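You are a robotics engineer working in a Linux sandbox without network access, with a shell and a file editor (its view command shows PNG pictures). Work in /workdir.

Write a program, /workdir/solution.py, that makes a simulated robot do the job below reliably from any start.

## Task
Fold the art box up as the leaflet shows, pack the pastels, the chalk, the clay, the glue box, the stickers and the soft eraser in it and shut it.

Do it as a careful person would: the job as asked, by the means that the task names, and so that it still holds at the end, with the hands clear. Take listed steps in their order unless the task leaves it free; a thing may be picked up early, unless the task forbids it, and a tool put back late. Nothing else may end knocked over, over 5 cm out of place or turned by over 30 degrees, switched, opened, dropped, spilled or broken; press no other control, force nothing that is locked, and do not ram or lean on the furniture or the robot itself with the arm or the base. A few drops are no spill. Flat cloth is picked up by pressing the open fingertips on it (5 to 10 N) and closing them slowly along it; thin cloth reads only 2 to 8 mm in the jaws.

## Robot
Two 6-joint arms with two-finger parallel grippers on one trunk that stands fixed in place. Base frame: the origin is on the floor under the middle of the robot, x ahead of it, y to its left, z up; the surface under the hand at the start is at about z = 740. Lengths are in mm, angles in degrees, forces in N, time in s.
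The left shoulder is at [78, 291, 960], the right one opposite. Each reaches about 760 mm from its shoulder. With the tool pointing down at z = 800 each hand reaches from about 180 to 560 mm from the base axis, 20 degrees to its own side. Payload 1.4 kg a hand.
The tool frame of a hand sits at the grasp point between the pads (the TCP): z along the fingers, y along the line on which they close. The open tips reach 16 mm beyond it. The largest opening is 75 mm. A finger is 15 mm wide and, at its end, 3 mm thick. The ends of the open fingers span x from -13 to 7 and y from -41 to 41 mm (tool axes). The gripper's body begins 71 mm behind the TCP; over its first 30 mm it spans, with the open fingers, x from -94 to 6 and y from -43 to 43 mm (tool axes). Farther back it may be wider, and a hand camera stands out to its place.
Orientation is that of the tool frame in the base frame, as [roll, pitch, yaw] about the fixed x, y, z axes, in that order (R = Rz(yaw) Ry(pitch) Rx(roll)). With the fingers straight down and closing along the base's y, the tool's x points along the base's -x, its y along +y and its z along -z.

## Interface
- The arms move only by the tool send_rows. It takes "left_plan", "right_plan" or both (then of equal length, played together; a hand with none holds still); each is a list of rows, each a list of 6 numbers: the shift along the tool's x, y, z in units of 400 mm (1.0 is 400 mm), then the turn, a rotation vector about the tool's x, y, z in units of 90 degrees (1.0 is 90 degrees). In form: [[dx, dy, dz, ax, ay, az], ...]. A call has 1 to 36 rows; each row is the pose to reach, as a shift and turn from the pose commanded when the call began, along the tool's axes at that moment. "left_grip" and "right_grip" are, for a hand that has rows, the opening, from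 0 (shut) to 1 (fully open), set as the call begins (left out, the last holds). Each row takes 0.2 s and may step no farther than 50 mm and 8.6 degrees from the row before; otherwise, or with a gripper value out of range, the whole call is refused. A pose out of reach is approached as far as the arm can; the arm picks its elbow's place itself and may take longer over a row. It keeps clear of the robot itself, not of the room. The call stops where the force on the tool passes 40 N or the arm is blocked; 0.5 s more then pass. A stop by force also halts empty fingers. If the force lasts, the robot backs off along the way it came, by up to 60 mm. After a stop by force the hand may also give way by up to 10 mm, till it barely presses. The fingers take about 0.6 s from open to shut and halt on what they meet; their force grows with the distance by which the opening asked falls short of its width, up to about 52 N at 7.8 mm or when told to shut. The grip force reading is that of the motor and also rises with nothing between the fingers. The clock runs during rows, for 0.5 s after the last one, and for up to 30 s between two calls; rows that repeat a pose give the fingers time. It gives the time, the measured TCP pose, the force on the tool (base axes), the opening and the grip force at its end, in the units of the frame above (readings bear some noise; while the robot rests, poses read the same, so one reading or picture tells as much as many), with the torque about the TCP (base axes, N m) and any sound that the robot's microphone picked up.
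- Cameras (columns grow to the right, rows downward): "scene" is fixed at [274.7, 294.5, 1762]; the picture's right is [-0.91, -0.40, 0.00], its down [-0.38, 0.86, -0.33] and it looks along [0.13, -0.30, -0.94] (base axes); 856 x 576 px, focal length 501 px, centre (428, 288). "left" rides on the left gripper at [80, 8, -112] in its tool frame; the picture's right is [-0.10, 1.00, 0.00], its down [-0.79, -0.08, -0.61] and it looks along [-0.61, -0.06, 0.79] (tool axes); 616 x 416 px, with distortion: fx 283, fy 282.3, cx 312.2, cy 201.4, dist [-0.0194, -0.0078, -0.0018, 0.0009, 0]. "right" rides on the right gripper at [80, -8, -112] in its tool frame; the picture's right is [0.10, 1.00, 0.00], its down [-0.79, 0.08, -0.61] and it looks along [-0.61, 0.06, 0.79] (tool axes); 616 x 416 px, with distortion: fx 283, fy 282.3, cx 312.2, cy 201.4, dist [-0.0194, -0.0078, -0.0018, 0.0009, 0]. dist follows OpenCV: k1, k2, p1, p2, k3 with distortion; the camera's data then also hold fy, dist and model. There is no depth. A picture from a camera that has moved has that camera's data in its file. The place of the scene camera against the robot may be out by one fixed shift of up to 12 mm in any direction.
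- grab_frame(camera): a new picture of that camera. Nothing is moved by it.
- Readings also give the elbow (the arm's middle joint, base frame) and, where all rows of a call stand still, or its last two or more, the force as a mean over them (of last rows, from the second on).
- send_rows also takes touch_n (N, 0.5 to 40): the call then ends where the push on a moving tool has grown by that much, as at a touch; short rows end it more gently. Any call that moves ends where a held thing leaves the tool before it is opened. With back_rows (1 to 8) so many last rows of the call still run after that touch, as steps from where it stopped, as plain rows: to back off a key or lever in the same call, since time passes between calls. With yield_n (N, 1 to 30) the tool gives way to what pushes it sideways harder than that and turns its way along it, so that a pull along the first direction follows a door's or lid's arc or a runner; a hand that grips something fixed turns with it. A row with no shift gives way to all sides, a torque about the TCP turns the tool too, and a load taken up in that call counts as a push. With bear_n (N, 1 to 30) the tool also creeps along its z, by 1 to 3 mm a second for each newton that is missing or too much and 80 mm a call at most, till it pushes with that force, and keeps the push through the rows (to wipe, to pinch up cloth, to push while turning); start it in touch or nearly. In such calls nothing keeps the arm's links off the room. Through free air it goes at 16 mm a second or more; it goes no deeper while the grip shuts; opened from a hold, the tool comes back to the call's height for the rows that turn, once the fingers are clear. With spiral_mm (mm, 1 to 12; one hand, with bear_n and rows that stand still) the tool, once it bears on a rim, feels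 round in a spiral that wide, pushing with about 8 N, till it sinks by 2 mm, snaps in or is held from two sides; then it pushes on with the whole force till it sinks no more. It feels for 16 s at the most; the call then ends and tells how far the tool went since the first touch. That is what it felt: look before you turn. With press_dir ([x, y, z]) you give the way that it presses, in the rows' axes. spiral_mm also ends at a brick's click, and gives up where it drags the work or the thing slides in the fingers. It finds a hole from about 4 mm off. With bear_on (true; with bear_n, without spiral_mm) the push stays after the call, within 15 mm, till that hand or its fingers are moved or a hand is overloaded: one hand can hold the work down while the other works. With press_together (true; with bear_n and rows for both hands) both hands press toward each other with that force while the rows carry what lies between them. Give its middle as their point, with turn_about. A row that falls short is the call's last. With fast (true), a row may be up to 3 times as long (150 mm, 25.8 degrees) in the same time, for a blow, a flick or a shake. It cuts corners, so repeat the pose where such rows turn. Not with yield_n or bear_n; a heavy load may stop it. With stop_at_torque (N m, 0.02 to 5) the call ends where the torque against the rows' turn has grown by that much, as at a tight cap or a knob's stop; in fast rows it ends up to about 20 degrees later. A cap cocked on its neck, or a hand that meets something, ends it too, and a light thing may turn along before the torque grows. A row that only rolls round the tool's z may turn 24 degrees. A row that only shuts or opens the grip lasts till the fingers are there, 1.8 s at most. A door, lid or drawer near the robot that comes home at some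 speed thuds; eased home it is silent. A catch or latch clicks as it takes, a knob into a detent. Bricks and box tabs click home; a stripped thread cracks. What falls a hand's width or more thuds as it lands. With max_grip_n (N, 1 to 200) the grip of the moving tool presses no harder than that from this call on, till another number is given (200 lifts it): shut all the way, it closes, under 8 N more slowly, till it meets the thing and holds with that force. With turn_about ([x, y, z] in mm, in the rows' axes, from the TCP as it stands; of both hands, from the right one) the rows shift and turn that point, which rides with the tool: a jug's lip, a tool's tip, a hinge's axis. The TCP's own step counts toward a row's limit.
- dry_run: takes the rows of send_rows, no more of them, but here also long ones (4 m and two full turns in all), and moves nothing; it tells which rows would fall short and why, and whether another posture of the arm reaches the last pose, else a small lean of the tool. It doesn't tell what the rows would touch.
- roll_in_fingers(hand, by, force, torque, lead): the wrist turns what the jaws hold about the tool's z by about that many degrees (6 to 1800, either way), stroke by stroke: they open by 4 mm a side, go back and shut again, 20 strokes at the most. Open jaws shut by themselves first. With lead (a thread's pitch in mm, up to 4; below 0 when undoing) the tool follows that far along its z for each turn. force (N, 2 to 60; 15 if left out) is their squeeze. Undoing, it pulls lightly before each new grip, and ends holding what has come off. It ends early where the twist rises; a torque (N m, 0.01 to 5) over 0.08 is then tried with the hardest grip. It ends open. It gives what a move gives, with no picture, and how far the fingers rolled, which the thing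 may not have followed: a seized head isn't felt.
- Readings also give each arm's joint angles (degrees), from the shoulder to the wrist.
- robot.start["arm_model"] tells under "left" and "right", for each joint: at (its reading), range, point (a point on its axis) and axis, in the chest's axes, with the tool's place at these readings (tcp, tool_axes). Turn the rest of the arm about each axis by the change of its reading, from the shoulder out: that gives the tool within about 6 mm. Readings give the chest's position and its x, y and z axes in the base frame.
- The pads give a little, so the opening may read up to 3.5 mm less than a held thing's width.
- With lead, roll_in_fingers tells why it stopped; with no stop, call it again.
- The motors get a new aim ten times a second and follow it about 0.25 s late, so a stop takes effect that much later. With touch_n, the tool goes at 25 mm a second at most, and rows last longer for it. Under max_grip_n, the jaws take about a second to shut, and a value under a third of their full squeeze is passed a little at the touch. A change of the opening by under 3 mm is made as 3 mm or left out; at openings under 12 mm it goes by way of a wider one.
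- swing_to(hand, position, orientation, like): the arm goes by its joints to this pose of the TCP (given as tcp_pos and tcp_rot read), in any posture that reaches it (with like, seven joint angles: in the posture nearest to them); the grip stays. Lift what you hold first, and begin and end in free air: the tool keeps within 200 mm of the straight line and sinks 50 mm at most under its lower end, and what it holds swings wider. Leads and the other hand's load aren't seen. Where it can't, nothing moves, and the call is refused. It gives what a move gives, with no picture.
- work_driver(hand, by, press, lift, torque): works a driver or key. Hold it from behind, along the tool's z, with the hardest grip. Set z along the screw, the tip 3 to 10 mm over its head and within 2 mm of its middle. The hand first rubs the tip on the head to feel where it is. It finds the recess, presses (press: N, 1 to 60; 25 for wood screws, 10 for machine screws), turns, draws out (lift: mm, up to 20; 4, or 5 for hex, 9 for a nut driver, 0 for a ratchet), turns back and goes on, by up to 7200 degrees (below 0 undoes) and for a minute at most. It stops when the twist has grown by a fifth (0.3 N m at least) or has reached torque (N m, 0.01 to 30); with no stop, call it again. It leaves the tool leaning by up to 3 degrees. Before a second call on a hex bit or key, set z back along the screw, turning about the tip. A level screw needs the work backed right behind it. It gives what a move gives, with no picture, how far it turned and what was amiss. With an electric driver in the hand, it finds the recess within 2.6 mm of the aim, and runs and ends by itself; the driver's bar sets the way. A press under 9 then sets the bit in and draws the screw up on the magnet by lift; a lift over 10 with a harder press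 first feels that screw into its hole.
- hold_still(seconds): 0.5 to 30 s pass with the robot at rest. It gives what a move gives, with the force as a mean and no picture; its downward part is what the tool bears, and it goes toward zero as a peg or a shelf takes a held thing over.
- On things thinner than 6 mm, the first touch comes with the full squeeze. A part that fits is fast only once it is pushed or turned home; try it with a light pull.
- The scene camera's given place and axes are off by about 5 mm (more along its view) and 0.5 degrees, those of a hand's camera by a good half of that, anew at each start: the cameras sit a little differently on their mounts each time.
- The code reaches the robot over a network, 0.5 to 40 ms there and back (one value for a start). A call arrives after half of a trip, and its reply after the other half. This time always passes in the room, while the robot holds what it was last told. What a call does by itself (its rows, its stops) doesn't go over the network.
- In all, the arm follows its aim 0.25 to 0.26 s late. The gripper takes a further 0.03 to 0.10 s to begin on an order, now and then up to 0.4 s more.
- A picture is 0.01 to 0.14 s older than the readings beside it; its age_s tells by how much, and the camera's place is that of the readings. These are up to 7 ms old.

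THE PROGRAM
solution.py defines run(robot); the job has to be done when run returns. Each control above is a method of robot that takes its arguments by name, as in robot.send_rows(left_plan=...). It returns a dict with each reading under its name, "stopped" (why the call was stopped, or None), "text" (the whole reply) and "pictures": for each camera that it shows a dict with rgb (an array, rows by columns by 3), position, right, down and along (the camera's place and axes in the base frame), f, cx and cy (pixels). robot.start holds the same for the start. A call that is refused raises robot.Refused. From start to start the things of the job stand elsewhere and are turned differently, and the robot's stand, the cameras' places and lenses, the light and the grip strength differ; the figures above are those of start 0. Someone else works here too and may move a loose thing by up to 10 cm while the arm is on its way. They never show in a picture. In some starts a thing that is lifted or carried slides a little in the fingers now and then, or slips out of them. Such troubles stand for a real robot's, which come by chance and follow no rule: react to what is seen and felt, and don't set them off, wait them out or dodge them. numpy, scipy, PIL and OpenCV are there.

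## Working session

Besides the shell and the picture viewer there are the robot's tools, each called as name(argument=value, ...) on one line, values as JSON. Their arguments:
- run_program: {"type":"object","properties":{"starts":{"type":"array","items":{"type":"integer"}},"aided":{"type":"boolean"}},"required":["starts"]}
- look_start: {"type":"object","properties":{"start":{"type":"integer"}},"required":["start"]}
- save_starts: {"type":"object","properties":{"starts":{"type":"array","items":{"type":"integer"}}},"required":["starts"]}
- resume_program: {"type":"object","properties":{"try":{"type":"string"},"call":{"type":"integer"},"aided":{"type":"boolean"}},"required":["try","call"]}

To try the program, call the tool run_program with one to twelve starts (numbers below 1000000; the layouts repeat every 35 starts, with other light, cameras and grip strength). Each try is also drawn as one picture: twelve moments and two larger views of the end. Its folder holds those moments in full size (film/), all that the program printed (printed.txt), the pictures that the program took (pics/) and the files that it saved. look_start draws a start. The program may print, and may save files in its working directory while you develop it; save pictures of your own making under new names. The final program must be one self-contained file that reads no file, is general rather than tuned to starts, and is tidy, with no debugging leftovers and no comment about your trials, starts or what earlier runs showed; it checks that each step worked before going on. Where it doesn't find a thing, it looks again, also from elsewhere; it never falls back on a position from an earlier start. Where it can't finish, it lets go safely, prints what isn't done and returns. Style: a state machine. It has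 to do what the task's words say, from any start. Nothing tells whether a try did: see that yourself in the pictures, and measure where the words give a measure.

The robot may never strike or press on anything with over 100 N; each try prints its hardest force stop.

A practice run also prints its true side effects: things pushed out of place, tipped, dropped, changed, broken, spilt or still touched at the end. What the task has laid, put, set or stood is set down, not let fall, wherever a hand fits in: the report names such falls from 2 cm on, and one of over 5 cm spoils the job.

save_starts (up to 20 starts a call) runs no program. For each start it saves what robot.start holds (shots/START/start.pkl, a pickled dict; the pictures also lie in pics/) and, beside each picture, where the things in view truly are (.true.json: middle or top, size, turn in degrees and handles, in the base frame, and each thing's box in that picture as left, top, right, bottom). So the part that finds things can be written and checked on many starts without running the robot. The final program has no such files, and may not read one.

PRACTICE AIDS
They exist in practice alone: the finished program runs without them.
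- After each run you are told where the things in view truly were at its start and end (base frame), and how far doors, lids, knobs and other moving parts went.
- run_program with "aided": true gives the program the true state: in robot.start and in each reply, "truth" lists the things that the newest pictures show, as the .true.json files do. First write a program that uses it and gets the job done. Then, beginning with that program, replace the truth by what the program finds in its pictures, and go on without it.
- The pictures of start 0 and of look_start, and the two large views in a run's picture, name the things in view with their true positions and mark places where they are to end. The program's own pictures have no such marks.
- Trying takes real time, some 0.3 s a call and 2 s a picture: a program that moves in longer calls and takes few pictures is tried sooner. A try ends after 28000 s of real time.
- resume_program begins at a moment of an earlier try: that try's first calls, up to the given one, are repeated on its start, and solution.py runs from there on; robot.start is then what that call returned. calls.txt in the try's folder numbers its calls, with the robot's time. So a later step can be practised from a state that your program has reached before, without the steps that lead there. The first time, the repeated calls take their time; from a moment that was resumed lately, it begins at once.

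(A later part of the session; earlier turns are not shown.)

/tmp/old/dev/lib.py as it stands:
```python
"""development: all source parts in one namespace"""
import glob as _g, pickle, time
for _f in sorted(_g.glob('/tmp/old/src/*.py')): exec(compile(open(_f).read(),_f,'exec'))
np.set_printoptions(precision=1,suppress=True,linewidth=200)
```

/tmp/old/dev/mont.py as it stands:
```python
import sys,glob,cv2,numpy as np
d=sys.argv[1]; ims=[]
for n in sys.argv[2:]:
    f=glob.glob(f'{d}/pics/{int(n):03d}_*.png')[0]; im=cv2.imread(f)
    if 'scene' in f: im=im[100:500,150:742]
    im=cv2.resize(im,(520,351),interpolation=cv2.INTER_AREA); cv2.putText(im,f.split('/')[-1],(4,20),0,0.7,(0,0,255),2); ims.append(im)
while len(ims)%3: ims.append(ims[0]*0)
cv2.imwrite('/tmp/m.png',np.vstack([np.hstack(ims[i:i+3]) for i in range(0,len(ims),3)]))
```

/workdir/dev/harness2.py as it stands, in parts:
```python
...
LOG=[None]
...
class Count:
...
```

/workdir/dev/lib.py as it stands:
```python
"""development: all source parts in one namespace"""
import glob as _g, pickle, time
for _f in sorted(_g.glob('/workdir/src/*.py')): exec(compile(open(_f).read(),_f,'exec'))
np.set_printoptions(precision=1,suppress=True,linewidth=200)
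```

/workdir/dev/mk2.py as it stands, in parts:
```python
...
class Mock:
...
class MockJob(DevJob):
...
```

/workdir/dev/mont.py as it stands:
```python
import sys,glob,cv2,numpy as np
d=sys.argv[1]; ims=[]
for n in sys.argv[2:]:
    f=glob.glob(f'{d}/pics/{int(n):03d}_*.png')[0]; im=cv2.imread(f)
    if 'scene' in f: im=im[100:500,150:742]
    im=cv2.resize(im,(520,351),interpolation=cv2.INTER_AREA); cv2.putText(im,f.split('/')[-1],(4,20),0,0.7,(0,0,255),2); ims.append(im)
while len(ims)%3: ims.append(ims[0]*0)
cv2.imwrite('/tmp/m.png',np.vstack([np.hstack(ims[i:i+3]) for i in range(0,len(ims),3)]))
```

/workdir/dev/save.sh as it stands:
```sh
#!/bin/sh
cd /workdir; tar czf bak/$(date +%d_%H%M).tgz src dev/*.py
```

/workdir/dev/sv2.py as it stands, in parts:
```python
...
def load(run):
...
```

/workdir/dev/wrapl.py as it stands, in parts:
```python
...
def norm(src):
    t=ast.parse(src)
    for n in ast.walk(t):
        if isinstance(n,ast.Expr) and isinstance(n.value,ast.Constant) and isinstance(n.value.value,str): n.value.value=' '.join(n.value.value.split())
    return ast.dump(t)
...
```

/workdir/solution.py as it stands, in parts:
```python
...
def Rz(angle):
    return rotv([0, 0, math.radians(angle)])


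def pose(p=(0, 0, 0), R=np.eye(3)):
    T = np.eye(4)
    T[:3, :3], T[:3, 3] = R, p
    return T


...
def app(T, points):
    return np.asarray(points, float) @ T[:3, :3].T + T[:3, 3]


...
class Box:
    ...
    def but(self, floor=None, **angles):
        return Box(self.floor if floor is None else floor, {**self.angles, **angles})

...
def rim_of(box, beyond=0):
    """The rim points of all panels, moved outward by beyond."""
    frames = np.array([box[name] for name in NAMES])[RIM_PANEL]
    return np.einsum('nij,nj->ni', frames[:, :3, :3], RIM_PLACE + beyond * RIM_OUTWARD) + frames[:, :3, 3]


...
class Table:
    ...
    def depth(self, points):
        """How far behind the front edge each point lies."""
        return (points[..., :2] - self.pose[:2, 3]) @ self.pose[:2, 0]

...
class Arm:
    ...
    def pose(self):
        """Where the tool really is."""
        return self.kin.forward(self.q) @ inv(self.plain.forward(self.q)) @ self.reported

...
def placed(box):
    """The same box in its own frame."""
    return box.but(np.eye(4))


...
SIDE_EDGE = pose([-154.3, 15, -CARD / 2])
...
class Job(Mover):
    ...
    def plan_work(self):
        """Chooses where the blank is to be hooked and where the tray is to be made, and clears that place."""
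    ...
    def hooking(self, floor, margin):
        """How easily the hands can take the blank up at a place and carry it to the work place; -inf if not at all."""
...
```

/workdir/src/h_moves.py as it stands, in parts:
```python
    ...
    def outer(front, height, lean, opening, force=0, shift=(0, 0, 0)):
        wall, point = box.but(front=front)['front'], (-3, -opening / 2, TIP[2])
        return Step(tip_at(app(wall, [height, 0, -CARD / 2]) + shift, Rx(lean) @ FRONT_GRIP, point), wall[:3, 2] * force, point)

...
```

View /tmp/m.png

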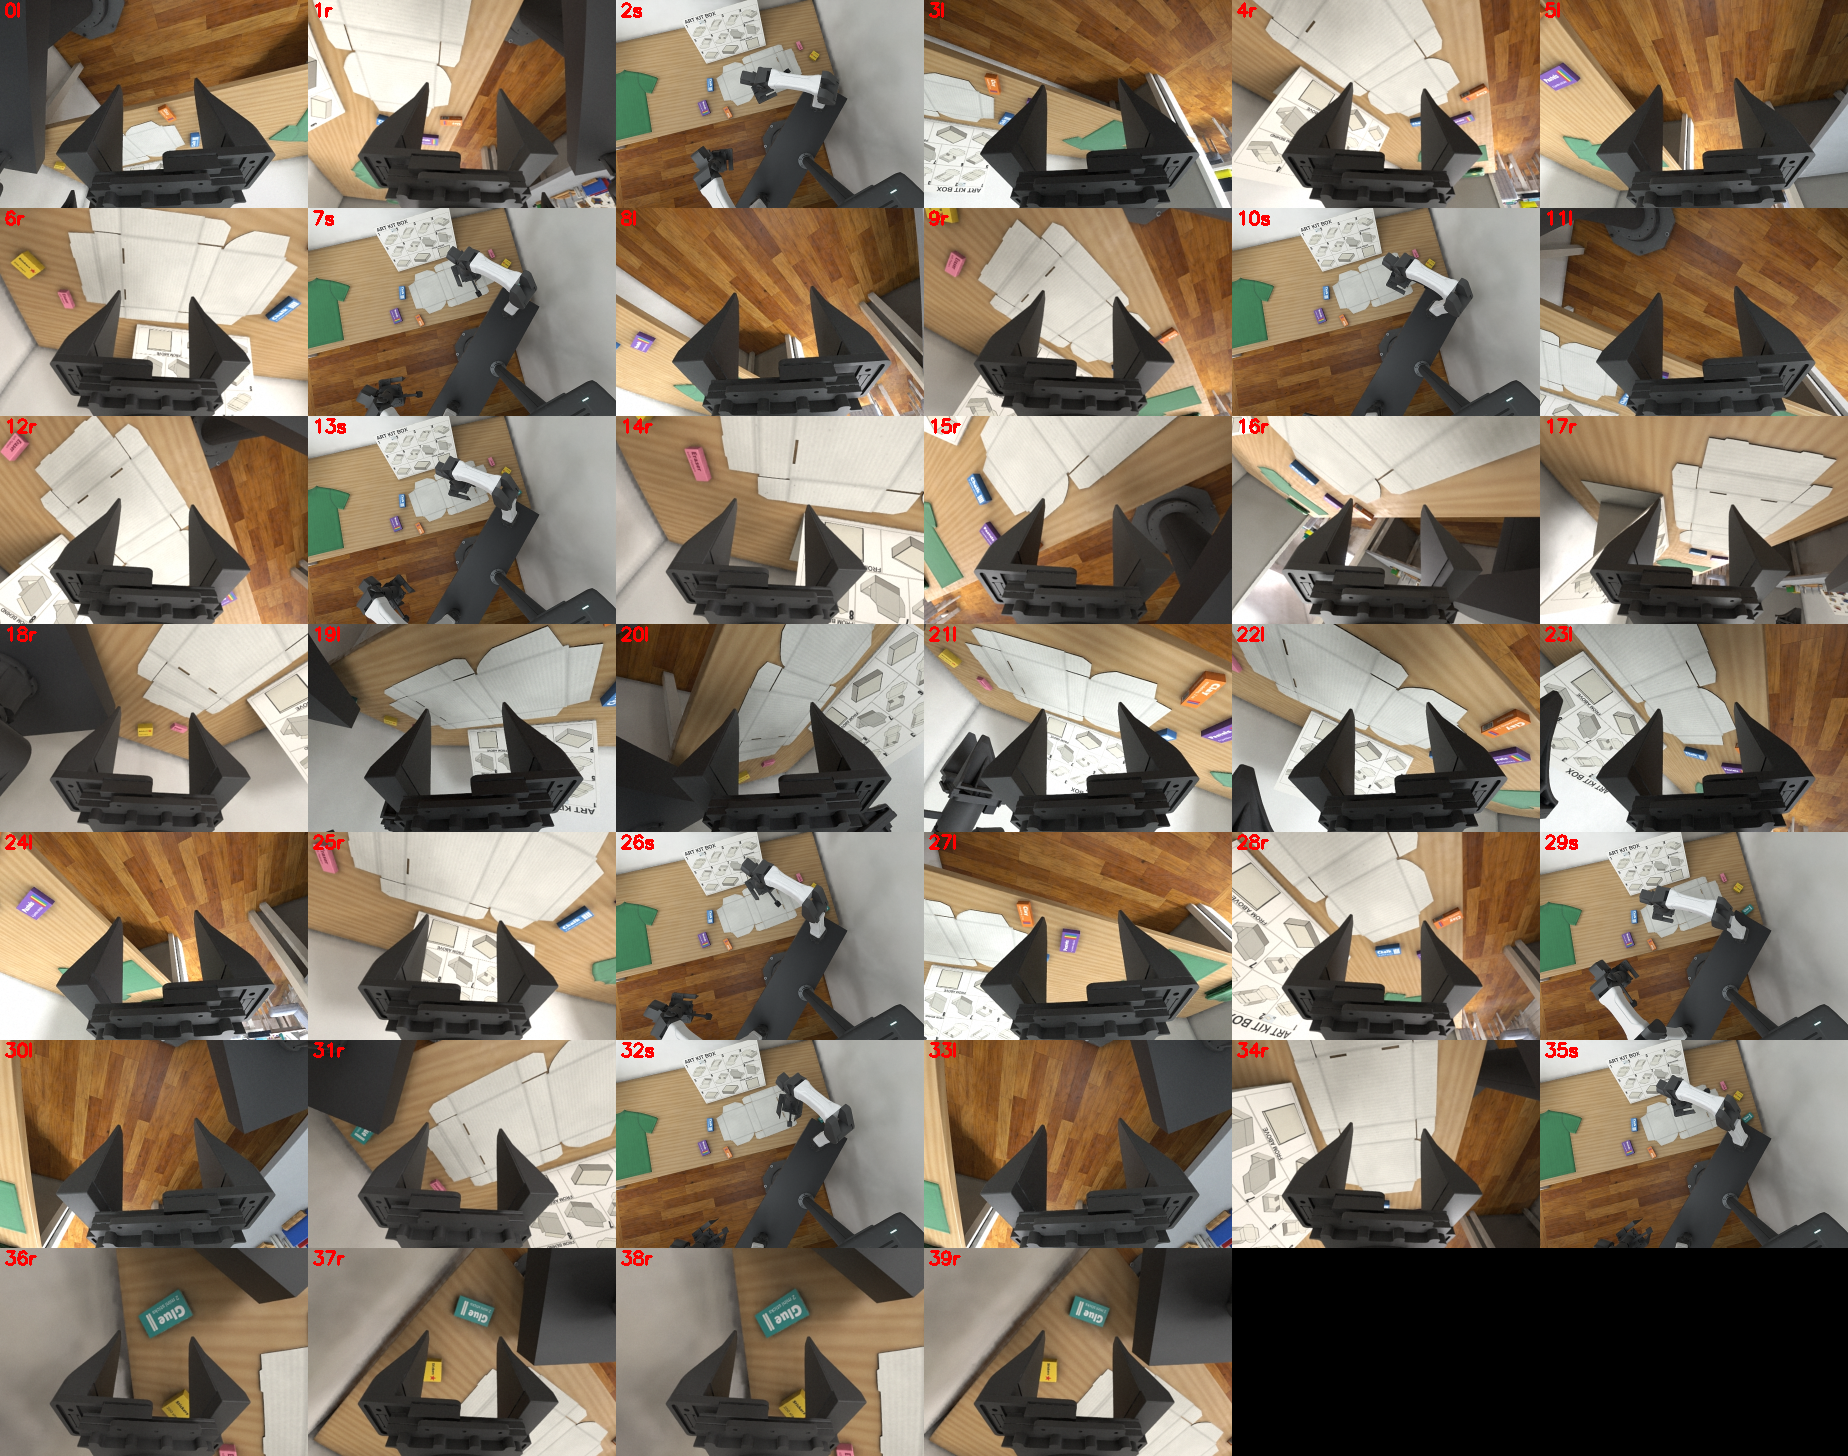

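```bash
cd /workdir; sed -n 96,136p runs/107_start3035/calls.txt | cut -c1-120 | tr '\n' ';'; echo; ls runs/107_start3035/film; ls runs/107_start3035/pics | grep png | sort -n | awk -F_ '$1>=95 && $1<=136' | tr '\n' ' '; rm -f /tmp/m.png; python3 dev/mont.py runs/107_start3035 $(ls runs/107_start3035/pics | grep png | sort -n | awk -F_ '$1>=100 && $1<=133 {print $1+0}' | head -9); sed -n 1185,1297p solution.py; sed -n 2060,2113p solution.py
```

```text
96 182.3 s send_rows;97 185.6 s send_rows;98 187.8 s send_rows;99 189.2 s send_rows;100 191.1 s send_rows;101 193.8 s send_rows;102 194.9 s send_rows;103 196.4 s send_rows;104 198.3 s send_rows;105 200.2 s send_rows;106 202.4 s send_rows;107 204.1 s send_rows;108 205.0 s send_rows;109 207.5 s send_rows;110 210.6 s send_rows;111 210.6 s grab_frame;112 210.7 s grab_frame;113 210.7 s grab_frame;114 211.9 s send_rows;115 213.0 s send_rows;116 219.5 s send_rows;117 221.9 s send_rows;118 223.3 s send_rows;119 231.0 s send_rows;120 238.7 s send_rows;121 246.2 s send_rows;122 248.3 s send_rows;123 248.3 s grab_frame;124 248.4 s grab_frame;125 248.4 s grab_frame;126 250.8 s send_rows;127 252.5 s send_rows;128 259.0 s send_rows;129 264.5 s send_rows;130 266.2 s send_rows;131 266.2 s grab_frame;132 266.3 s grab_frame;133 266.3 s grab_frame;134 269.3 s send_rows;135 270.4 s send_rows;136 272.1 s send_rows;
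00_0s.png
01_115s.png
02_204s.png
03_400s.png
04_520s.png
05_692s.png
06_742s.png
07_803s.png
08_833s.png
09_882s.png
10_915s.png
11_946s.png
096_scene.png 097_left.png 098_right.png 101_scene.png 102_left.png 103_right.png 130_scene.png 131_left.png 132_right.png     def route(self, arm, goal, opening, skip=0):
        """Postures that lead to the goal through free air, and how well they keep clear; skip rules out the first."""
        first, last = arm.plain.inverse(arm.command)[0], arm.posture(goal)
        levers = np.array([8, 8, 6, 4, 3.5, 2.5])  # about how many mm the hand moves for a degree of each joint
        ends = self.room(arm, np.array([first, last]), opening)
        random, count = np.random.default_rng(skip), 160
        spread = np.linspace(0.2, 1, count)[:, None]

        def raised(q, level):
            moves = random.uniform([0, 0, -60], [130, 80, 130], (count, 3)) * spread ** 0.5
            moves[:5] = np.outer(level, [1, 0, 0])
            T = arm.kin.forward(q)
            inward = unit((arm.kin.base - T[:3, 3]) * [1, 1, 0])
            lifted, slack = arm.solve(np.array([up(pose(max(pull, 0) * inward) @ T @ pose([0, 0, -back]), height)
                                                for height, back, pull in moves]))
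            return np.where(slack[:, None] > 0, lifted, q)

        starts, stops = raised(first, np.arange(5) * 40), raised(last, np.arange(5) * 40)
        middles = (starts + stops) / 2
        middles[5:] += (spread * random.normal([-4, -5, 0, 0, 0, 0], [18, 14, 18, 20, 20, 20], (count, 6)))[5:]
        routes = np.stack(np.broadcast_arrays(first, starts, np.clip(middles, *(LIMITS + [3, -3]).T), stops, last), 1)
        costs = np.linalg.norm(np.diff(routes, axis=1) * levers, axis=-1).sum(1)
        if arm.load is not None:  # what slips out is to fall a short way, and onto the table
            points = arm.kin.forward(routes)[..., :3, 3]
            costs += 4 * points[..., 2].max(1) + 4 * np.maximum(70 - self.blocks['table'].depth(points), 0).max(1)
        best = None
        for stops in routes[np.argsort(costs)[skip:]]:
            way = np.vstack([np.linspace(a, b, int(np.linalg.norm((a - b) * levers) / 25) + 2)[1:]
                             for a, b in zip(stops, stops[1:]) if np.abs(a - b).max() > 0.01] or [last])
            wanted = np.minimum(ends[0] + 0.1 * np.linalg.norm((way - first) * levers, axis=1),
                                ends[1] + 0.1 * np.linalg.norm((way - last) * levers, axis=1))
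            spare = (self.room(arm, way, opening) - np.minimum(wanted - 3, 20)).min()
            if best is None or spare > best[1]:
                best = way, spare
            if spare >= 0:
                break
        return best

    def travel(self, arm, goal, opening=None):
        """Goes to a pose through free air."""
        for skip in (0, 10, 30):
            way, spare = self.route(arm, goal, max(arm.opening, opening or 0), skip)
            if spare < -22:
                raise NoWay(f'there is no free way for the {arm.name} arm')
            arm.goal, commands = goal, list(arm.plain.forward(way[(len(way) - 1) % 2::2]))
            try:
                self.play({arm: commands}, {} if opening is None
                          else {arm: opening}, 49 if arm.load is None else 26, 8.4)
            except NoWay:
                continue
            if arm.adrift or (gap(arm.command, arm.reported) > [20, 8]).any():
                self.anchor(arm)
            return
        raise NoWay(f'the {arm.name} arm does not get where it should')

    def go(self, paths, openings=(), **options):
        """Moves one arm or both along straight lines through their steps."""
        paths = {arm: steps(path) for arm, path in paths.items()}
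        commands = {arm: [arm.command_for(step) for step in path] for arm, path in paths.items()}
        for arm, path in paths.items():
            arm.goal = path[-1].pose
        self.play(commands, dict(openings), **options)

    def grip(self, arm, opening, wait=3, **options):
        self.play({arm: [arm.command]}, {arm: opening}, wait=wait, **options)

    def play(self, commands, openings, stride=25, turn=8, wait=0, **options):
        """Sends the commanded poses as rows; wait rows more repeat the last."""
        rows = {arm: [arm.command] for arm in commands}
        for k in range(max(map(len, commands.values()))):
            legs = {arm: (rows[arm][-1], path[min(k, len(path) - 1)]) for arm, path in commands.items()}
            count = max(1, math.ceil(max((gap(*leg) / [stride, turn]).max() for leg in legs.values())))
            for arm, leg in legs.items():
                rows[arm] += [blend(*leg, (i + 1) / count) for i in range(count)]
        rows = {arm: path[1:] + path[-1:] * wait for arm, path in rows.items()}
        while any(rows.values()):
            call, done = dict(options), 36
            for arm, path in rows.items():
                shifts = [arm.reflect(inv(arm.command) @ row) for row in path[:done]]
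                call[arm.name + '_plan'] = [np.r_[T[:3, 3] / 400, logr(T[:3, :3]) / (np.pi / 2)].tolist()
                                            for T in shifts]
                if arm in openings:
                    call[arm.name + '_grip'] = float(np.clip(openings[arm] / OPEN, 0, 1))
                arm.holding = (openings.get(arm, 0) == 0
                               and (arm.holding or openings.get(arm) == 0) and arm.opening > 0.7)
            reply = self.note(self.robot.send_rows(**call))
            stop = reply['stopped'] or ''
            short = re.search(r'out of reach.*\(row (\d+):.*short by ([\d.]+) mm and ([\d.]+)', reply['text'])
            for arm, path in rows.items():
                if stop:
                    arm.command = arm.reported
                elif short:
                    before, row = ([arm.command] + path)[:int(short[1]) + 1][-2:]
                    arm.command = blend(row, before,
                                        min((np.float32(short.groups()[1:]) / (gap(before, row) + 1)).max(), 1))
                else:
                    arm.command = path[:done][-1]
                arm.adrift |= bool(stop or short)
            if 'left the tool' in stop and not any(arm.holding and arm.name in stop for arm in rows):
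                done = int(re.search(r'row (\d+)', stop + ' row 1')[1])  # the fingers only lost touch with something
                return self.play({arm: path[min(done, len(path) - 1):] for arm, path in rows.items()},
                                 openings, stride, turn, **options)
            if stop or short:
                raise Trouble(f'an arm was {stop}') if stop else NoWay('a move fell short')
            rows = {arm: path[done:] for arm, path in rows.items()}


# ---------------------------------------------------------------- the hands' paths, in the box's frame

FRONT_GRIP = aim(DOWN, [-1, 0, 0])
FRONT_HOLD = tip_at([0, -83.2, 18], FRONT_GRIP)
REST = {'left': pose([330, 300, 960], FRONT_GRIP), 'right': pose([330, -300, 960], FRONT_GRIP)}

    def best_way(self, arm, ways, places=None):
        """The best of some ways to do a step: (worth, place for the box, way), or None."""
        partner, options, best = self.other(arm), [], None
        costs, spots = map(np.array, zip(*places or [(0, self.box.floor)]))

        @functools.cache
        def free(k):
            boxes = (self.box.but(blend(self.box.floor, spots[k], part)) for part in (1, 0.7, 0.35))
            return k == 0 or min(self.room_for(box, fixed_only=self.pressing) for box in boxes) > 12

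        for way in ways:
            if self.hold is not None and way.partner is None:
                way = way._replace(partner=[box.floor @ self.hold for box in way.states])
            slack = arm.solve(spots[:, None] @ poses_of(way.path))[1].min(1)
            if way.partner:
                slack = np.minimum(slack, partner.solve(spots[:, None] @ np.array(way.partner))[1].min(1))
            options += [(way.worth + costs[k], min(slack[k], 12), k, way) for k in np.flatnonzero(slack > 2)]
        options = (option for option in sorted(options, key=lambda option: -option[0] - option[1]) if free(option[2]))
        for worth, margin, k, way in itertools.islice(options, 1500):
            least = max(2, best[0] - worth) if best else 2
            if best and margin <= least:
                break
            postures = arm.solve(spots[k] @ poses_of(way.path))[0]
            others = partner.solve(spots[k] @ np.array(way.partner))[0] if way.partner else [None] * len(postures)
            for box, q, opening, other in list(zip(way.states, postures, way.openings, others))[::-1]:
                box = box.but(spots[k] @ box.floor)
                margin = min(margin, self.room(arm, q, opening, box, other, PANELS))
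                if other is not None and margin > least:
                    margin = min(margin, self.room(partner, other, 20, touching=PANELS, skip=[*PANELS, 'partner']))
                if self.hold is not None and margin > least:
                    margin = min(margin, self.room_for(box))
                if margin <= least:
                    break
            else:
                best = worth + margin, spots[k], way
        return best

    def choose(self, arm, ways, wanted=None):
        """Chooses one of some ways to do a step and a place for the box, and takes the box there."""
        for _ in range(4):
            best = self.best_way(arm, ways, self.places(wanted))
            if best is None:
                break
            _, place, way = best
            if gap(place, self.box.floor).max() < 0.1:
                return way
            if not self.pressing:
                self.present(place)
                return way
            self.hold_floor(place, leeway=0)
            if self.best_way(arm, [way]):
                return way
        raise NoWay(f'the {arm.name} hand cannot reach its work')
```

View /tmp/m.png

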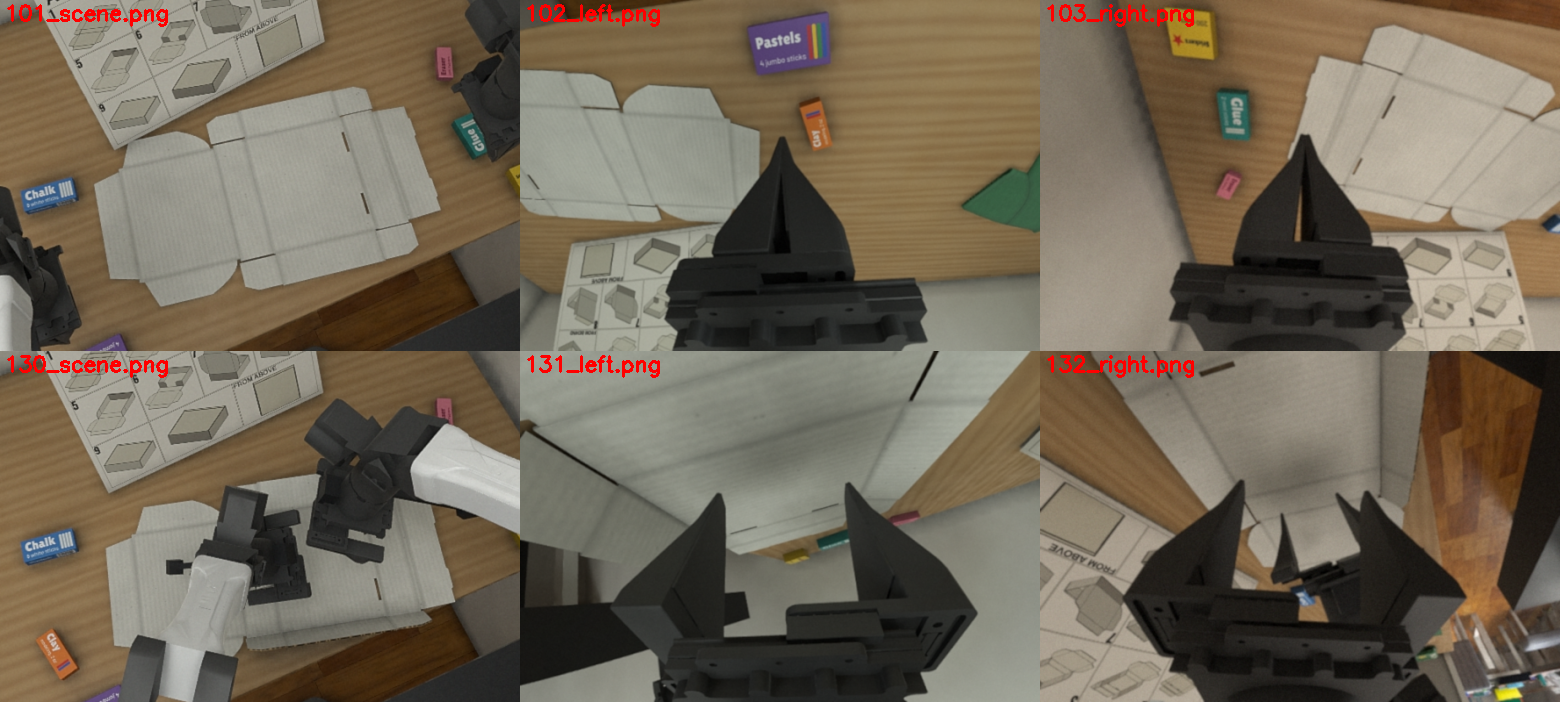

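```bash
cd /workdir; cat > dev/leaf2.py <<'E'
"""leaf2.py rundir... : how far the leaflet's features moved between the first and last film frame (mm, by the scene camera)"""
import sys,glob,json,cv2,numpy as np
sift=cv2.SIFT_create(); bf=cv2.BFMatcher()
def kp(im):
    im=cv2.resize(im,None,fx=2,fy=2,interpolation=cv2.INTER_CUBIC)
    h=cv2.cvtColor(cv2.blur(im,(15,15)),cv2.COLOR_BGR2HSV)
    return sift.detectAndCompute(cv2.cvtColor(im,cv2.COLOR_BGR2GRAY),((h[...,1]<60)&(h[...,2]>100)).astype(np.uint8))
res=[]
for d in sys.argv[1:]:
    f=sorted(glob.glob(d+'/film/*.png')); js=sorted(glob.glob(d+'/pics/*scene.json'))
    if len(f)<2 or not js: continue
    c=json.load(open(js[0])); a,b=cv2.imread(f[0]),cv2.imread(f[-1])
    (ka,da),(kb,db)=kp(a),kp(b)
    ms=[m for m,k in bf.knnMatch(da,db,k=2) if m.distance<0.6*k.distance]
    if len(ms)<30: print(d,'few'); continue
    k=2*c['cy']/a.shape[0]
    def ground(p):
        p=(np.array(p)/2-[a.shape[1]/2,a.shape[0]/2])*k
        r=np.array(c['along'])+np.outer(p[:,0]/c['f'],c['right'])+np.outer(p[:,1]/c['f'],c['down'])
        return np.array(c['position'])+r*((860-c['position'][2])/r[:,2])[:,None]
    r=np.linalg.norm(ground([kb[m.trainIdx].pt for m in ms])-ground([ka[m.queryIdx].pt for m in ms]),axis=1); r=r[r<120]
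    res.append((np.median(r),np.percentile(r,90),d))
print(len(res),'tries;',sum(m>0.8 for m,_,_ in res),'moved')
print('; '.join('%s L%d %.0f/%.0f'%(d.split('/')[-1],int(d.split('start')[-1])%35,m,p) for m,p,d in sorted(res)[::-1] if m>0.8))
E
python3 dev/leaf2.py runs/10[678]_start*; python3 dev/leaf2.py runs/0[6-9]?_start* runs/10[0-5]_start* 2>&1 | cut -c1-1800; cat dev/all.py | head -70
```

```text
35 tries; 10 moved
107_start3035 L25 14/20; 108_start3057 L12 13/18; 108_start3052 L7 12/17; 108_start3048 L3 11/15; 108_start3051 L6 11/16; 106_start3024 L14 7/11; 106_start3030 L20 5/7; 108_start3047 L2 2/4; 107_start3036 L26 2/3; 108_start3053 L8 1/10
118 tries; 25 moved
088_start3000 L25 16/20; 075_start2107 L7 16/27; 075_start2125 L25 15/22; 095_start3022 L12 14/18; 095_start3013 L3 14/18; 069_start6 L6 14/18; 069_start12 L12 13/19; 069_start15 L15 11/15; 078_start2212 L7 10/13; 081_start2324 L14 10/16; 081_start2322 L12 7/10; 081_start2313 L3 7/9; 081_start2316 L6 7/12; 095_start3016 L6 6/9; 069_start7 L7 5/8; 075_start2126 L26 4/6; 095_start3012 L2 3/5; 073_start7 L7 3/3; 088_start3001 L26 3/4; 069_start3 L3 3/4; 078_start2247 L7 3/4; 105_start3507 L7 2/3; 095_start3017 L7 2/4; 069_start14 L14 2/3; 087_start2438 L23 1/2
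"""all.py stop [starts]: mock runs from the fake surveys"""
from mk2 import *
import harness2,multiprocessing,io
import lib; lib.print=lambda *a:None
def one(n):
    harness2.LOG[0]=io.StringIO(); j=MockJob.__new__(MockJob); j.__dict__.update(pickle.load(open(f'/tmp/fake/{n}.pkl','rb'))); j.robot=Count(Mock(),0); j.visits=Counter(); j.draws=Counter(); j.working='survey'; state='plan_work'; t=time.process_time()
    try:
        k=0
        while state and state!=sys.argv[1] and k<55: k+=1; j.visits[state]+=1; j.working=state; log(f'[{state}]'); state=getattr(j,state)()
    except Trouble as e: log('FAIL',e)
    except Exception: log(traceback.format_exc()[-700:])
    L=[l.strip() for l in harness2.LOG[0].getvalue().split('\n') if l and (not l.startswith('  ') or 'CLOSE' in l and int(l.split()[2])<0 or 'route' in l and int(l.split()[2])<-8)]
    return f'{n} ({time.process_time()-t:.0f}s) '+' '.join(l for l,m in zip(L,L[1:]+['[']) if not(l[0]=='[' and m[0]=='['))
with multiprocessing.Pool(2) as p:
    for r in p.imap(one,[int(a) for a in sys.argv[2:]] or range(35)): print(r,flush=True)
```

```bash
cd /workdir/dev; ls /tmp/fake | wc -l; cat mk2.py | head -30 | cut -c1-200; cat > q46.py <<'E'
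"""the room to the leaflet at the hooking place, and the other places"""
from mk2 import *
import harness2,multiprocessing,io
import lib; lib.print=lambda *a:None
from lib import *
def one(n):
    harness2.LOG[0]=io.StringIO(); j=MockJob.__new__(MockJob); j.__dict__.update(pickle.load(open(f'/tmp/fake/{n}.pkl','rb'))); j.robot=Count(Mock(),0); j.visits=Counter(); j.draws=Counter(); j.working='survey'
    j.plan_work()
    def room(floor): return j.table.room(rim_of(placed(j.box).but(floor)),0).min()
    s=j.stops[-1]; out=f'{n}: chosen shift {(s[:3,3]-j.place[:3,3])@j.table.pose[:3,0]:.0f} room {room(s):.0f} depth {j.table.depth(app(s,SIDE_EDGE[:3,3])):.0f} place {j.place[:2,3].round()} yaw {np.degrees(np.arctan2(j.place[1,0],j.place[0,0])):.0f} table yaw {np.degrees(np.arctan2(j.table.pose[1,0],j.table.pose[0,0])):.0f}'
    if room(s)<45:
      for turn in (0,5,10):
        out+=f'\n    turn {turn}: '
        for shift in range(-60,49,12):
            f=pose(shift*j.table.pose[:3,0])@j.place@pose([0,0,0],Rz(turn))
            e=j.hooking(f,23)
            if e>-np.inf: out+=f'[{shift}: room {room(f):.0f} ease {e:.1f}] '
    return out
with multiprocessing.Pool(2) as p:
    for r in p.imap(one,[int(a) for a in sys.argv[1:]] or range(35)): print(r,flush=True)
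E
time PYTHONPATH=. python3 q46.py 2>&1 | cut -c1-230 | tail -90; cd ..; cmp solution.py bak/solution_106.py && echo same
```

```text
37
"""mk2.py stop [from] [run]: offline reach check from a checkpoint, then write the dev stub"""
import sys,os,glob,pickle,traceback
from harness2 import *
import shots
class Mock:
    Refused=Exception
    def __init__(s): s.start={}; s.t=0; s.w={}
    def swing_to(s,**k): return dict(stopped=None,text='',time_s=s.t)
    def hold_still(s,seconds): s.t+=seconds; return dict(stopped=None,text="",time_s=s.t)
    def send_rows(s,**k):
        r=dict(stopped=None,text='heard: click')
        for n in ('left','right'):
            if n+'_grip' in k: s.w[n]=max(k[n+'_grip']*75,2 if k.get('max_grip_n')!=GRIP_FORCE else 0)
        s.t+=.2*len(k.get('left_plan') or k['right_plan'])+.5; r['time_s']=s.t; return r
class MockJob(DevJob):
    def check_lid(s): return None
    def note(s,r):
        if 'left_tcp_pos' in r: return super().note(r)
        for a in (s.left,s.right): a.q=a.kin.inverse(a.goal)[0]; a.reported=a.plain.forward(a.q); a.opening=s.robot.r.w.get(a.name,a.opening)
        if getattr(s,'working','')=='lock_front': s.right.opening=9
        s.t=r['time_s']; s.heard+='click'; return r
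    def plan_move(s,*a):
        r=super().plan_move(*a); s.width=r and r[1].width; return r
    def grip(s,arm,o,*a,**k):
        super().grip(arm,o,*a,**k)
        if k.get('max_grip_n')==GRIP_FORCE: arm.opening=s.robot.r.w[arm.name]=s.width
        elif o==0 and k: arm.opening=s.robot.r.w[arm.name]=9
def brief(f='log.txt'): return ''.join(l for l in open(f) if not l.startswith('  ') or any(k in l for k in ('CLOSE','route')))
if __name__=='__main__':
    stop=sys.argv[1] if len(sys.argv)>1 and sys.argv[1]!='-' else None
Traceback (most recent call last):
  File "/workdir/dev/q46.py", line 2, in <module>
    from mk2 import *
  File "/workdir/dev/mk2.py", line 3, in <module>
    from harness2 import *
  File "/workdir/dev/harness2.py", line 2, in <module>
    from lib import *
  File "/workdir/dev/lib.py", line 3, in <module>
    for _f in sorted(_g.glob('/workdir/src/*.py')): exec(compile(open(_f).read(),_f,'exec'))
                                                    ~~~~^^^^^^^^^^^^^^^^^^^^^^^^^^^^^^^^^^^^
  File "/workdir/src/a_math.py", line 13, in <module>
    import cv2
ModuleNotFoundError: No module named 'cv2'
same
real	0m0.055s
user	0m0.037s
sys	0m0.014s
```

```bash
cd /workdir/dev; time python3 q46.py 2>&1 | cut -c1-230 | tail -90; cd ..; cmp solution.py bak/solution_106.py && echo same
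```

```text
Traceback (most recent call last):
  File "/workdir/dev/q46.py", line 20, in <module>
    for r in p.imap(one,[int(a) for a in sys.argv[1:]] or range(35)): print(r,flush=True)
                                                                      ~~~~~^^^^^^^^^^^^^^
TypeError: <lambda>() got an unexpected keyword argument 'flush'
same
real	0m5.570s
user	0m9.637s
sys	0m0.214s
```

```bash
cd /workdir/dev; sed -i 's/^from lib import \*$//' q46.py; time python3 q46.py 2>&1 | cut -c1-230 | tail -90
```

```text
0: chosen shift 0 room 143 depth -30 place [415. -34.] yaw -20 table yaw 0
1: chosen shift 12 room 63 depth 32 place [415. -50.] yaw -20 table yaw 0
2: chosen shift 12 room 16 depth 32 place [415. -82.] yaw -20 table yaw 0
    turn 0: [12: room 16 ease 7.0] [24: room 4 ease 7.0] 
    turn 5: [-36: room 80 ease 4.3] [24: room 20 ease 7.0] [36: room 8 ease 7.0] [48: room -8 ease 7.0] 
    turn 10: [-36: room 100 ease 6.3] [24: room 40 ease 7.0] [36: room 28 ease 7.0] [48: room 16 ease 7.0] 
3: chosen shift 0 room 24 depth 50 place [400. -34.] yaw -15 table yaw 0
    turn 0: [-12: room 35 ease 7.0] [0: room 24 ease 7.0] [12: room 12 ease 7.0] [24: room -4 ease 7.0] 
    turn 5: [-12: room 57 ease 7.0] [0: room 45 ease 7.0] [12: room 33 ease 7.0] [24: room 21 ease 7.0] [36: room 9 ease 7.0] [48: room -4 ease 7.0] 
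    turn 10: [-12: room 73 ease 7.0] [0: room 61 ease 7.0] [12: room 49 ease 7.0] [24: room 37 ease 7.0] [36: room 25 ease 7.0] [48: room 13 ease 7.0] 
4: chosen shift 0 room 157 depth -74 place [ 400. -130.] yaw -15 table yaw -45
5: chosen shift 0 room 45 depth 70 place [415. -50.] yaw -20 table yaw 0
6: chosen shift 0 room 21 depth 55 place [400. -50.] yaw -20 table yaw 0
    turn 0: [-24: room 44 ease 0.6] [-12: room 33 ease 7.0] [0: room 21 ease 7.0] [12: room 9 ease 7.0] [24: room -4 ease 7.0] [36: room -12 ease 7.0] 
    turn 5: [-12: room 54 ease 7.0] [0: room 42 ease 7.0] [12: room 31 ease 7.0] [24: room 20 ease 7.0] [36: room 8 ease 7.0] [48: room -8 ease 7.0] 
    turn 10: [-12: room 76 ease 7.0] [0: room 65 ease 7.0] [12: room 53 ease 7.0] [24: room 41 ease 7.0] [36: room 29 ease 7.0] [48: room 17 ease 7.0] 
7: chosen shift 0 room 196 depth -74 place [ 400. -130.] yaw -15 table yaw -45
8: chosen shift 0 room 44 depth 50 place [400. -50.] yaw -15 table yaw 0
    turn 0: [-12: room 56 ease 7.0] [0: room 44 ease 7.0] [12: room 32 ease 7.0] [24: room 20 ease 7.0] [36: room 8 ease 7.0] [48: room -8 ease 7.0] 
    turn 5: [-12: room 76 ease 7.0] [0: room 64 ease 7.0] [12: room 52 ease 7.0] [24: room 40 ease 7.0] [36: room 28 ease 7.0] [48: room 16 ease 7.0] 
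    turn 10: [-12: room 93 ease 7.0] [0: room 81 ease 7.0] [12: room 69 ease 7.0] [24: room 58 ease 7.0] [36: room 46 ease 7.0] [48: room 35 ease 7.0] 
9: chosen shift 0 room 145 depth -30 place [415. -66.] yaw -20 table yaw 0
10: chosen shift 0 room 24 depth 70 place [415. -82.] yaw -20 table yaw 0
    turn 0: [-36: room 60 ease 3.6] [-24: room 48 ease 7.0] [-12: room 36 ease 7.0] [0: room 24 ease 7.0] [12: room 12 ease 7.0] [24: room -4 ease 7.0] 
    turn 5: [-36: room 68 ease 4.3] [-24: room 56 ease 7.0] [-12: room 44 ease 7.0] [0: room 32 ease 7.0] [12: room 20 ease 7.0] [24: room 8 ease 7.0] [36: room -8 ease 7.0] 
    turn 10: [-24: room 64 ease 7.0] [-12: room 52 ease 7.0] [0: room 40 ease 7.0] [12: room 28 ease 7.0] [24: room 16 ease 7.0] [36: room 4 ease 7.0] 
11: chosen shift 0 room 140 depth -30 place [415. -66.] yaw -20 table yaw 0
12: chosen shift 36 room 8 depth 36 place [400. -50.] yaw -15 table yaw 0
    turn 0: [-24: room 65 ease 1.3] [36: room 8 ease 7.0] [48: room -8 ease 7.0] 
    turn 5: [-24: room 84 ease 3.3] [36: room 24 ease 7.0] [48: room 12 ease 7.0] 
    turn 10: [-24: room 108 ease 2.8] [-12: room 96 ease 7.0] [36: room 48 ease 7.0] [48: room 36 ease 7.0] 
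13: chosen shift 0 room 178 depth -54 place [ 400. -114.] yaw -10 table yaw 0
14: chosen shift 36 room -4 depth 36 place [400. -50.] yaw -15 table yaw 0
    turn 0: [-24: room 60 ease 1.3] [36: room -4 ease 7.0] 
    turn 5: [-24: room 80 ease 3.3] [36: room 20 ease 7.0] [48: room 8 ease 7.0] 
    turn 10: [-24: room 104 ease 2.8] [-12: room 92 ease 7.0] [36: room 44 ease 7.0] [48: room 32 ease 7.0] 
15: chosen shift -24 room 40 depth -24 place [400. -82.] yaw -15 table yaw 0
    turn 0: [-24: room 40 ease 1.3] 
    turn 5: [-24: room 60 ease 3.3] [36: room -4 ease 7.0] 
    turn 10: [-24: room 84 ease 2.8] [-12: room 72 ease 7.0] [36: room 24 ease 7.0] [48: room 12 ease 7.0] 
16: chosen shift 12 room 59 depth 32 place [415. -82.] yaw -20 table yaw 0
17: chosen shift 0 room 73 depth 50 place [400. -66.] yaw -15 table yaw 0
18: chosen shift 24 room 48 depth 29 place [400.  -2.] yaw -20 table yaw 0
19: chosen shift 0 room 149 depth -35 place [415. -98.] yaw -15 table yaw 0
20: chosen shift 36 room 40 depth 36 place [400. -98.] yaw -15 table yaw 0
    turn 0: [-24: room 100 ease 1.3] [36: room 40 ease 7.0] [48: room 28 ease 7.0] 
    turn 5: [-24: room 121 ease 3.3] [36: room 62 ease 7.0] [48: room 50 ease 7.0] 
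    turn 10: [-24: room 140 ease 2.8] [-12: room 128 ease 7.0] [36: room 80 ease 7.0] [48: room 68 ease 7.0] 
21: chosen shift 12 room 44 depth 32 place [415. -50.] yaw -20 table yaw 0
    turn 0: [12: room 44 ease 7.0] [24: room 32 ease 7.0] [36: room 20 ease 7.0] [48: room 8 ease 7.0] 
    turn 5: [-36: room 108 ease 4.3] [24: room 48 ease 7.0] [36: room 36 ease 7.0] [48: room 24 ease 7.0] 
    turn 10: [-36: room 129 ease 6.3] [24: room 70 ease 7.0] [36: room 59 ease 7.0] [48: room 47 ease 7.0] 
22: chosen shift 0 room 82 depth 50 place [400. -82.] yaw -15 table yaw 0
23: chosen shift 12 room 32 depth 32 place [415. -66.] yaw -20 table yaw 0
    turn 0: [12: room 32 ease 7.0] [24: room 20 ease 7.0] [36: room 8 ease 7.0] [48: room -8 ease 7.0] 
    turn 5: [-36: room 100 ease 4.3] [24: room 40 ease 7.0] [36: room 28 ease 7.0] [48: room 16 ease 7.0] 
    turn 10: [-36: room 120 ease 6.3] [24: room 60 ease 7.0] [36: room 48 ease 7.0] [48: room 36 ease 7.0] 
24: chosen shift 0 room 147 depth -80 place [415. -50.] yaw -20 table yaw 0
25: chosen shift 36 room -8 depth 36 place [400. -98.] yaw -15 table yaw 0
    turn 0: [-24: room 56 ease 1.3] [36: room -8 ease 7.0] 
    turn 5: [-24: room 76 ease 3.3] [36: room 16 ease 7.0] [48: room 4 ease 7.0] 
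    turn 10: [-24: room 100 ease 2.8] [-12: room 88 ease 7.0] [36: room 40 ease 7.0] [48: room 28 ease 7.0] 
26: chosen shift 0 room 20 depth 46 place [400. -98.] yaw -10 table yaw 0
    turn 0: [-12: room 32 ease 7.0] [0: room 20 ease 7.0] [12: room 8 ease 7.0] [24: room -5 ease 7.0] 
    turn 5: [-12: room 56 ease 7.0] [0: room 44 ease 7.0] [12: room 32 ease 7.0] [24: room 20 ease 7.0] [36: room 8 ease 7.0] [48: room -8 ease 7.0] 
    turn 10: [-12: room 80 ease 6.2] [0: room 68 ease 6.2] [12: room 56 ease 6.2] [24: room 44 ease 6.2] [36: room 32 ease 6.2] [48: room 20 ease 6.2] 
27: chosen shift 12 room 49 depth 32 place [415. -66.] yaw -20 table yaw 0
28: chosen shift 0 room 160 depth -35 place [415. -98.] yaw -15 table yaw 0
29: chosen shift 0 room 47 depth -30 place [415. -82.] yaw -20 table yaw 0
30: chosen shift 12 room 46 depth 32 place [415. -50.] yaw -20 table yaw 0
31: chosen shift 0 room 139 depth -30 place [415. -50.] yaw -20 table yaw 0
32: chosen shift 36 room 76 depth 36 place [400. -34.] yaw -15 table yaw 0
33: chosen shift 36 room 59 depth 36 place [400. -98.] yaw -15 table yaw 0
34: chosen shift 0 room 112 depth -80 place [415. -34.] yaw -20 table yaw 0
real	1m48.491s
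user	3m20.625s
sys	0m0.826s
```

```bash
cd /workdir/dev; sh save.sh >/dev/null 2>&1; grep -n "^NEARLY\|^WORK_PLACE\|^FRONT_HOOKS" ../src/*.py; sed -n '/def in_the_way/,/def work_places/p' ../src/k_job.py; sed -n 1,30p ed.py; grep -n "def rim_of" -A8 ../src/*.py
```

```text
../src/h_moves.py:266:FRONT_HOOKS = (0, 30, 60)
../src/k_job.py:5:WORK_PLACE, PACKING_PLACE = on_table(408, -50, -20), on_table(380, -20, 10)  # where both arms reach best
../src/k_job.py:6:NEARLY = np.array([30, 7])  # how near the blank has to be drawn to a place
    def in_the_way(self, floors, margin=14):
        """The things that the box would meet in these places."""
        rim = rim_of(placed(self.box))[::3]
        rim = np.vstack([app(floor, rim) for floor in floors])
        return [name for name in THINGS if name in self.blocks and self.blocks[name].room(rim, 0).min() < margin]

    def passing(self, stops):
        """The places through which the blank passes on its way by some stops."""
        return [blend(a, b, part) for a, b in zip([self.box.floor] + stops, stops) for part in np.linspace(0, 1, 7)[1:]]

    def can_drag(self, stops):
        there = copy.copy(self)
        with contextlib.suppress(NoWay):
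            for stop in stops:
                for _ in range(3):
                    if (gap(there.box.floor, stop) > NEARLY).any():
                        there.box = there.box.but(there.plan_drag(stop)[0][-1])
            return (gap(there.box.floor, stops[-1]) <= NEARLY).all()
        return False

    def plan_stops(self, start):
        """The stops on the blank's way to where it is hooked, with a detour if that spares moving a thing."""
        here, rim = self.box.floor, rim_of(placed(self.box))[::3]
        detours = [pose(blend(here, start, 0.5)[:3, 3] + [x, y, 0], blend(here, start, turn)[:3, :3])
                   for x, y in itertools.product(range(-100, 101, 25), range(-120, 121, 40)) for turn in (0.25, 0.5, 0.75, 1)]
        detours = [T for T in detours if self.table.depth(app(T, [0, 50, 0])) > 50 and self.table.room(app(T, rim), 0).min() > 10]

        def cost(stops):
            met = [self.blocks[name] for margin in (5, 22) for name in self.in_the_way(self.passing(stops), margin)]
            bother = sum(60 + min(stretch(arm, block.pose[:3, 3]) for arm in (self.left, self.right)) for block in met)
            return bother + sum(120 + gap(a, b) @ [1, 3] for a, b in zip([here] + stops, stops))

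        routes = sorted([[start]] + [[T, start] for T in detours], key=cost)
        return next((stops for stops in routes[:8] if len(stops) == 1 or self.can_drag(stops)), [start])

    def work_places(self, along):
import re,os
os.chdir('/workdir')
def sub(f,a,b,c=1):
    s=open(f).read(); assert s.count(a)>=1,(f,a); open(f,'w').write(s.replace(a,b) if c==0 else s.replace(a,b,c))
def between(f,a,b,new):
    s=open(f).read(); i=s.index(a); k=s.index(b,i) if b else len(s); open(f,'w').write(s[:i]+new+s[k:])
A,B,C,D,ET,EW,F,H,I,W,K=['src/'+n+'.py' for n in 'a_math b_arm c_box d_view e_track e_where f_body h_moves i_survey j_work k_job'.split()]
../src/e_track.py:44:def rim_of(box, beyond=0):
../src/e_track.py-45-    """The rim points of all panels, moved outward by beyond."""
../src/e_track.py-46-    frames = np.array([box[name] for name in NAMES])[RIM_PANEL]
../src/e_track.py-47-    return np.einsum('nij,nj->ni', frames[:, :3, :3], RIM_PLACE + beyond * RIM_OUTWARD) + frames[:, :3, 3]
../src/e_track.py-48-
../src/e_track.py-49-
../src/e_track.py-50-def visible_edges(box, view, panels=CARRIES['floor']):
../src/e_track.py-51-    """The points on the rims of these panels that the picture should show as edges."""
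../src/e_track.py-52-    frames, eye = np.array([box[name] for name in NAMES]), view.pose[:3, 3]
```

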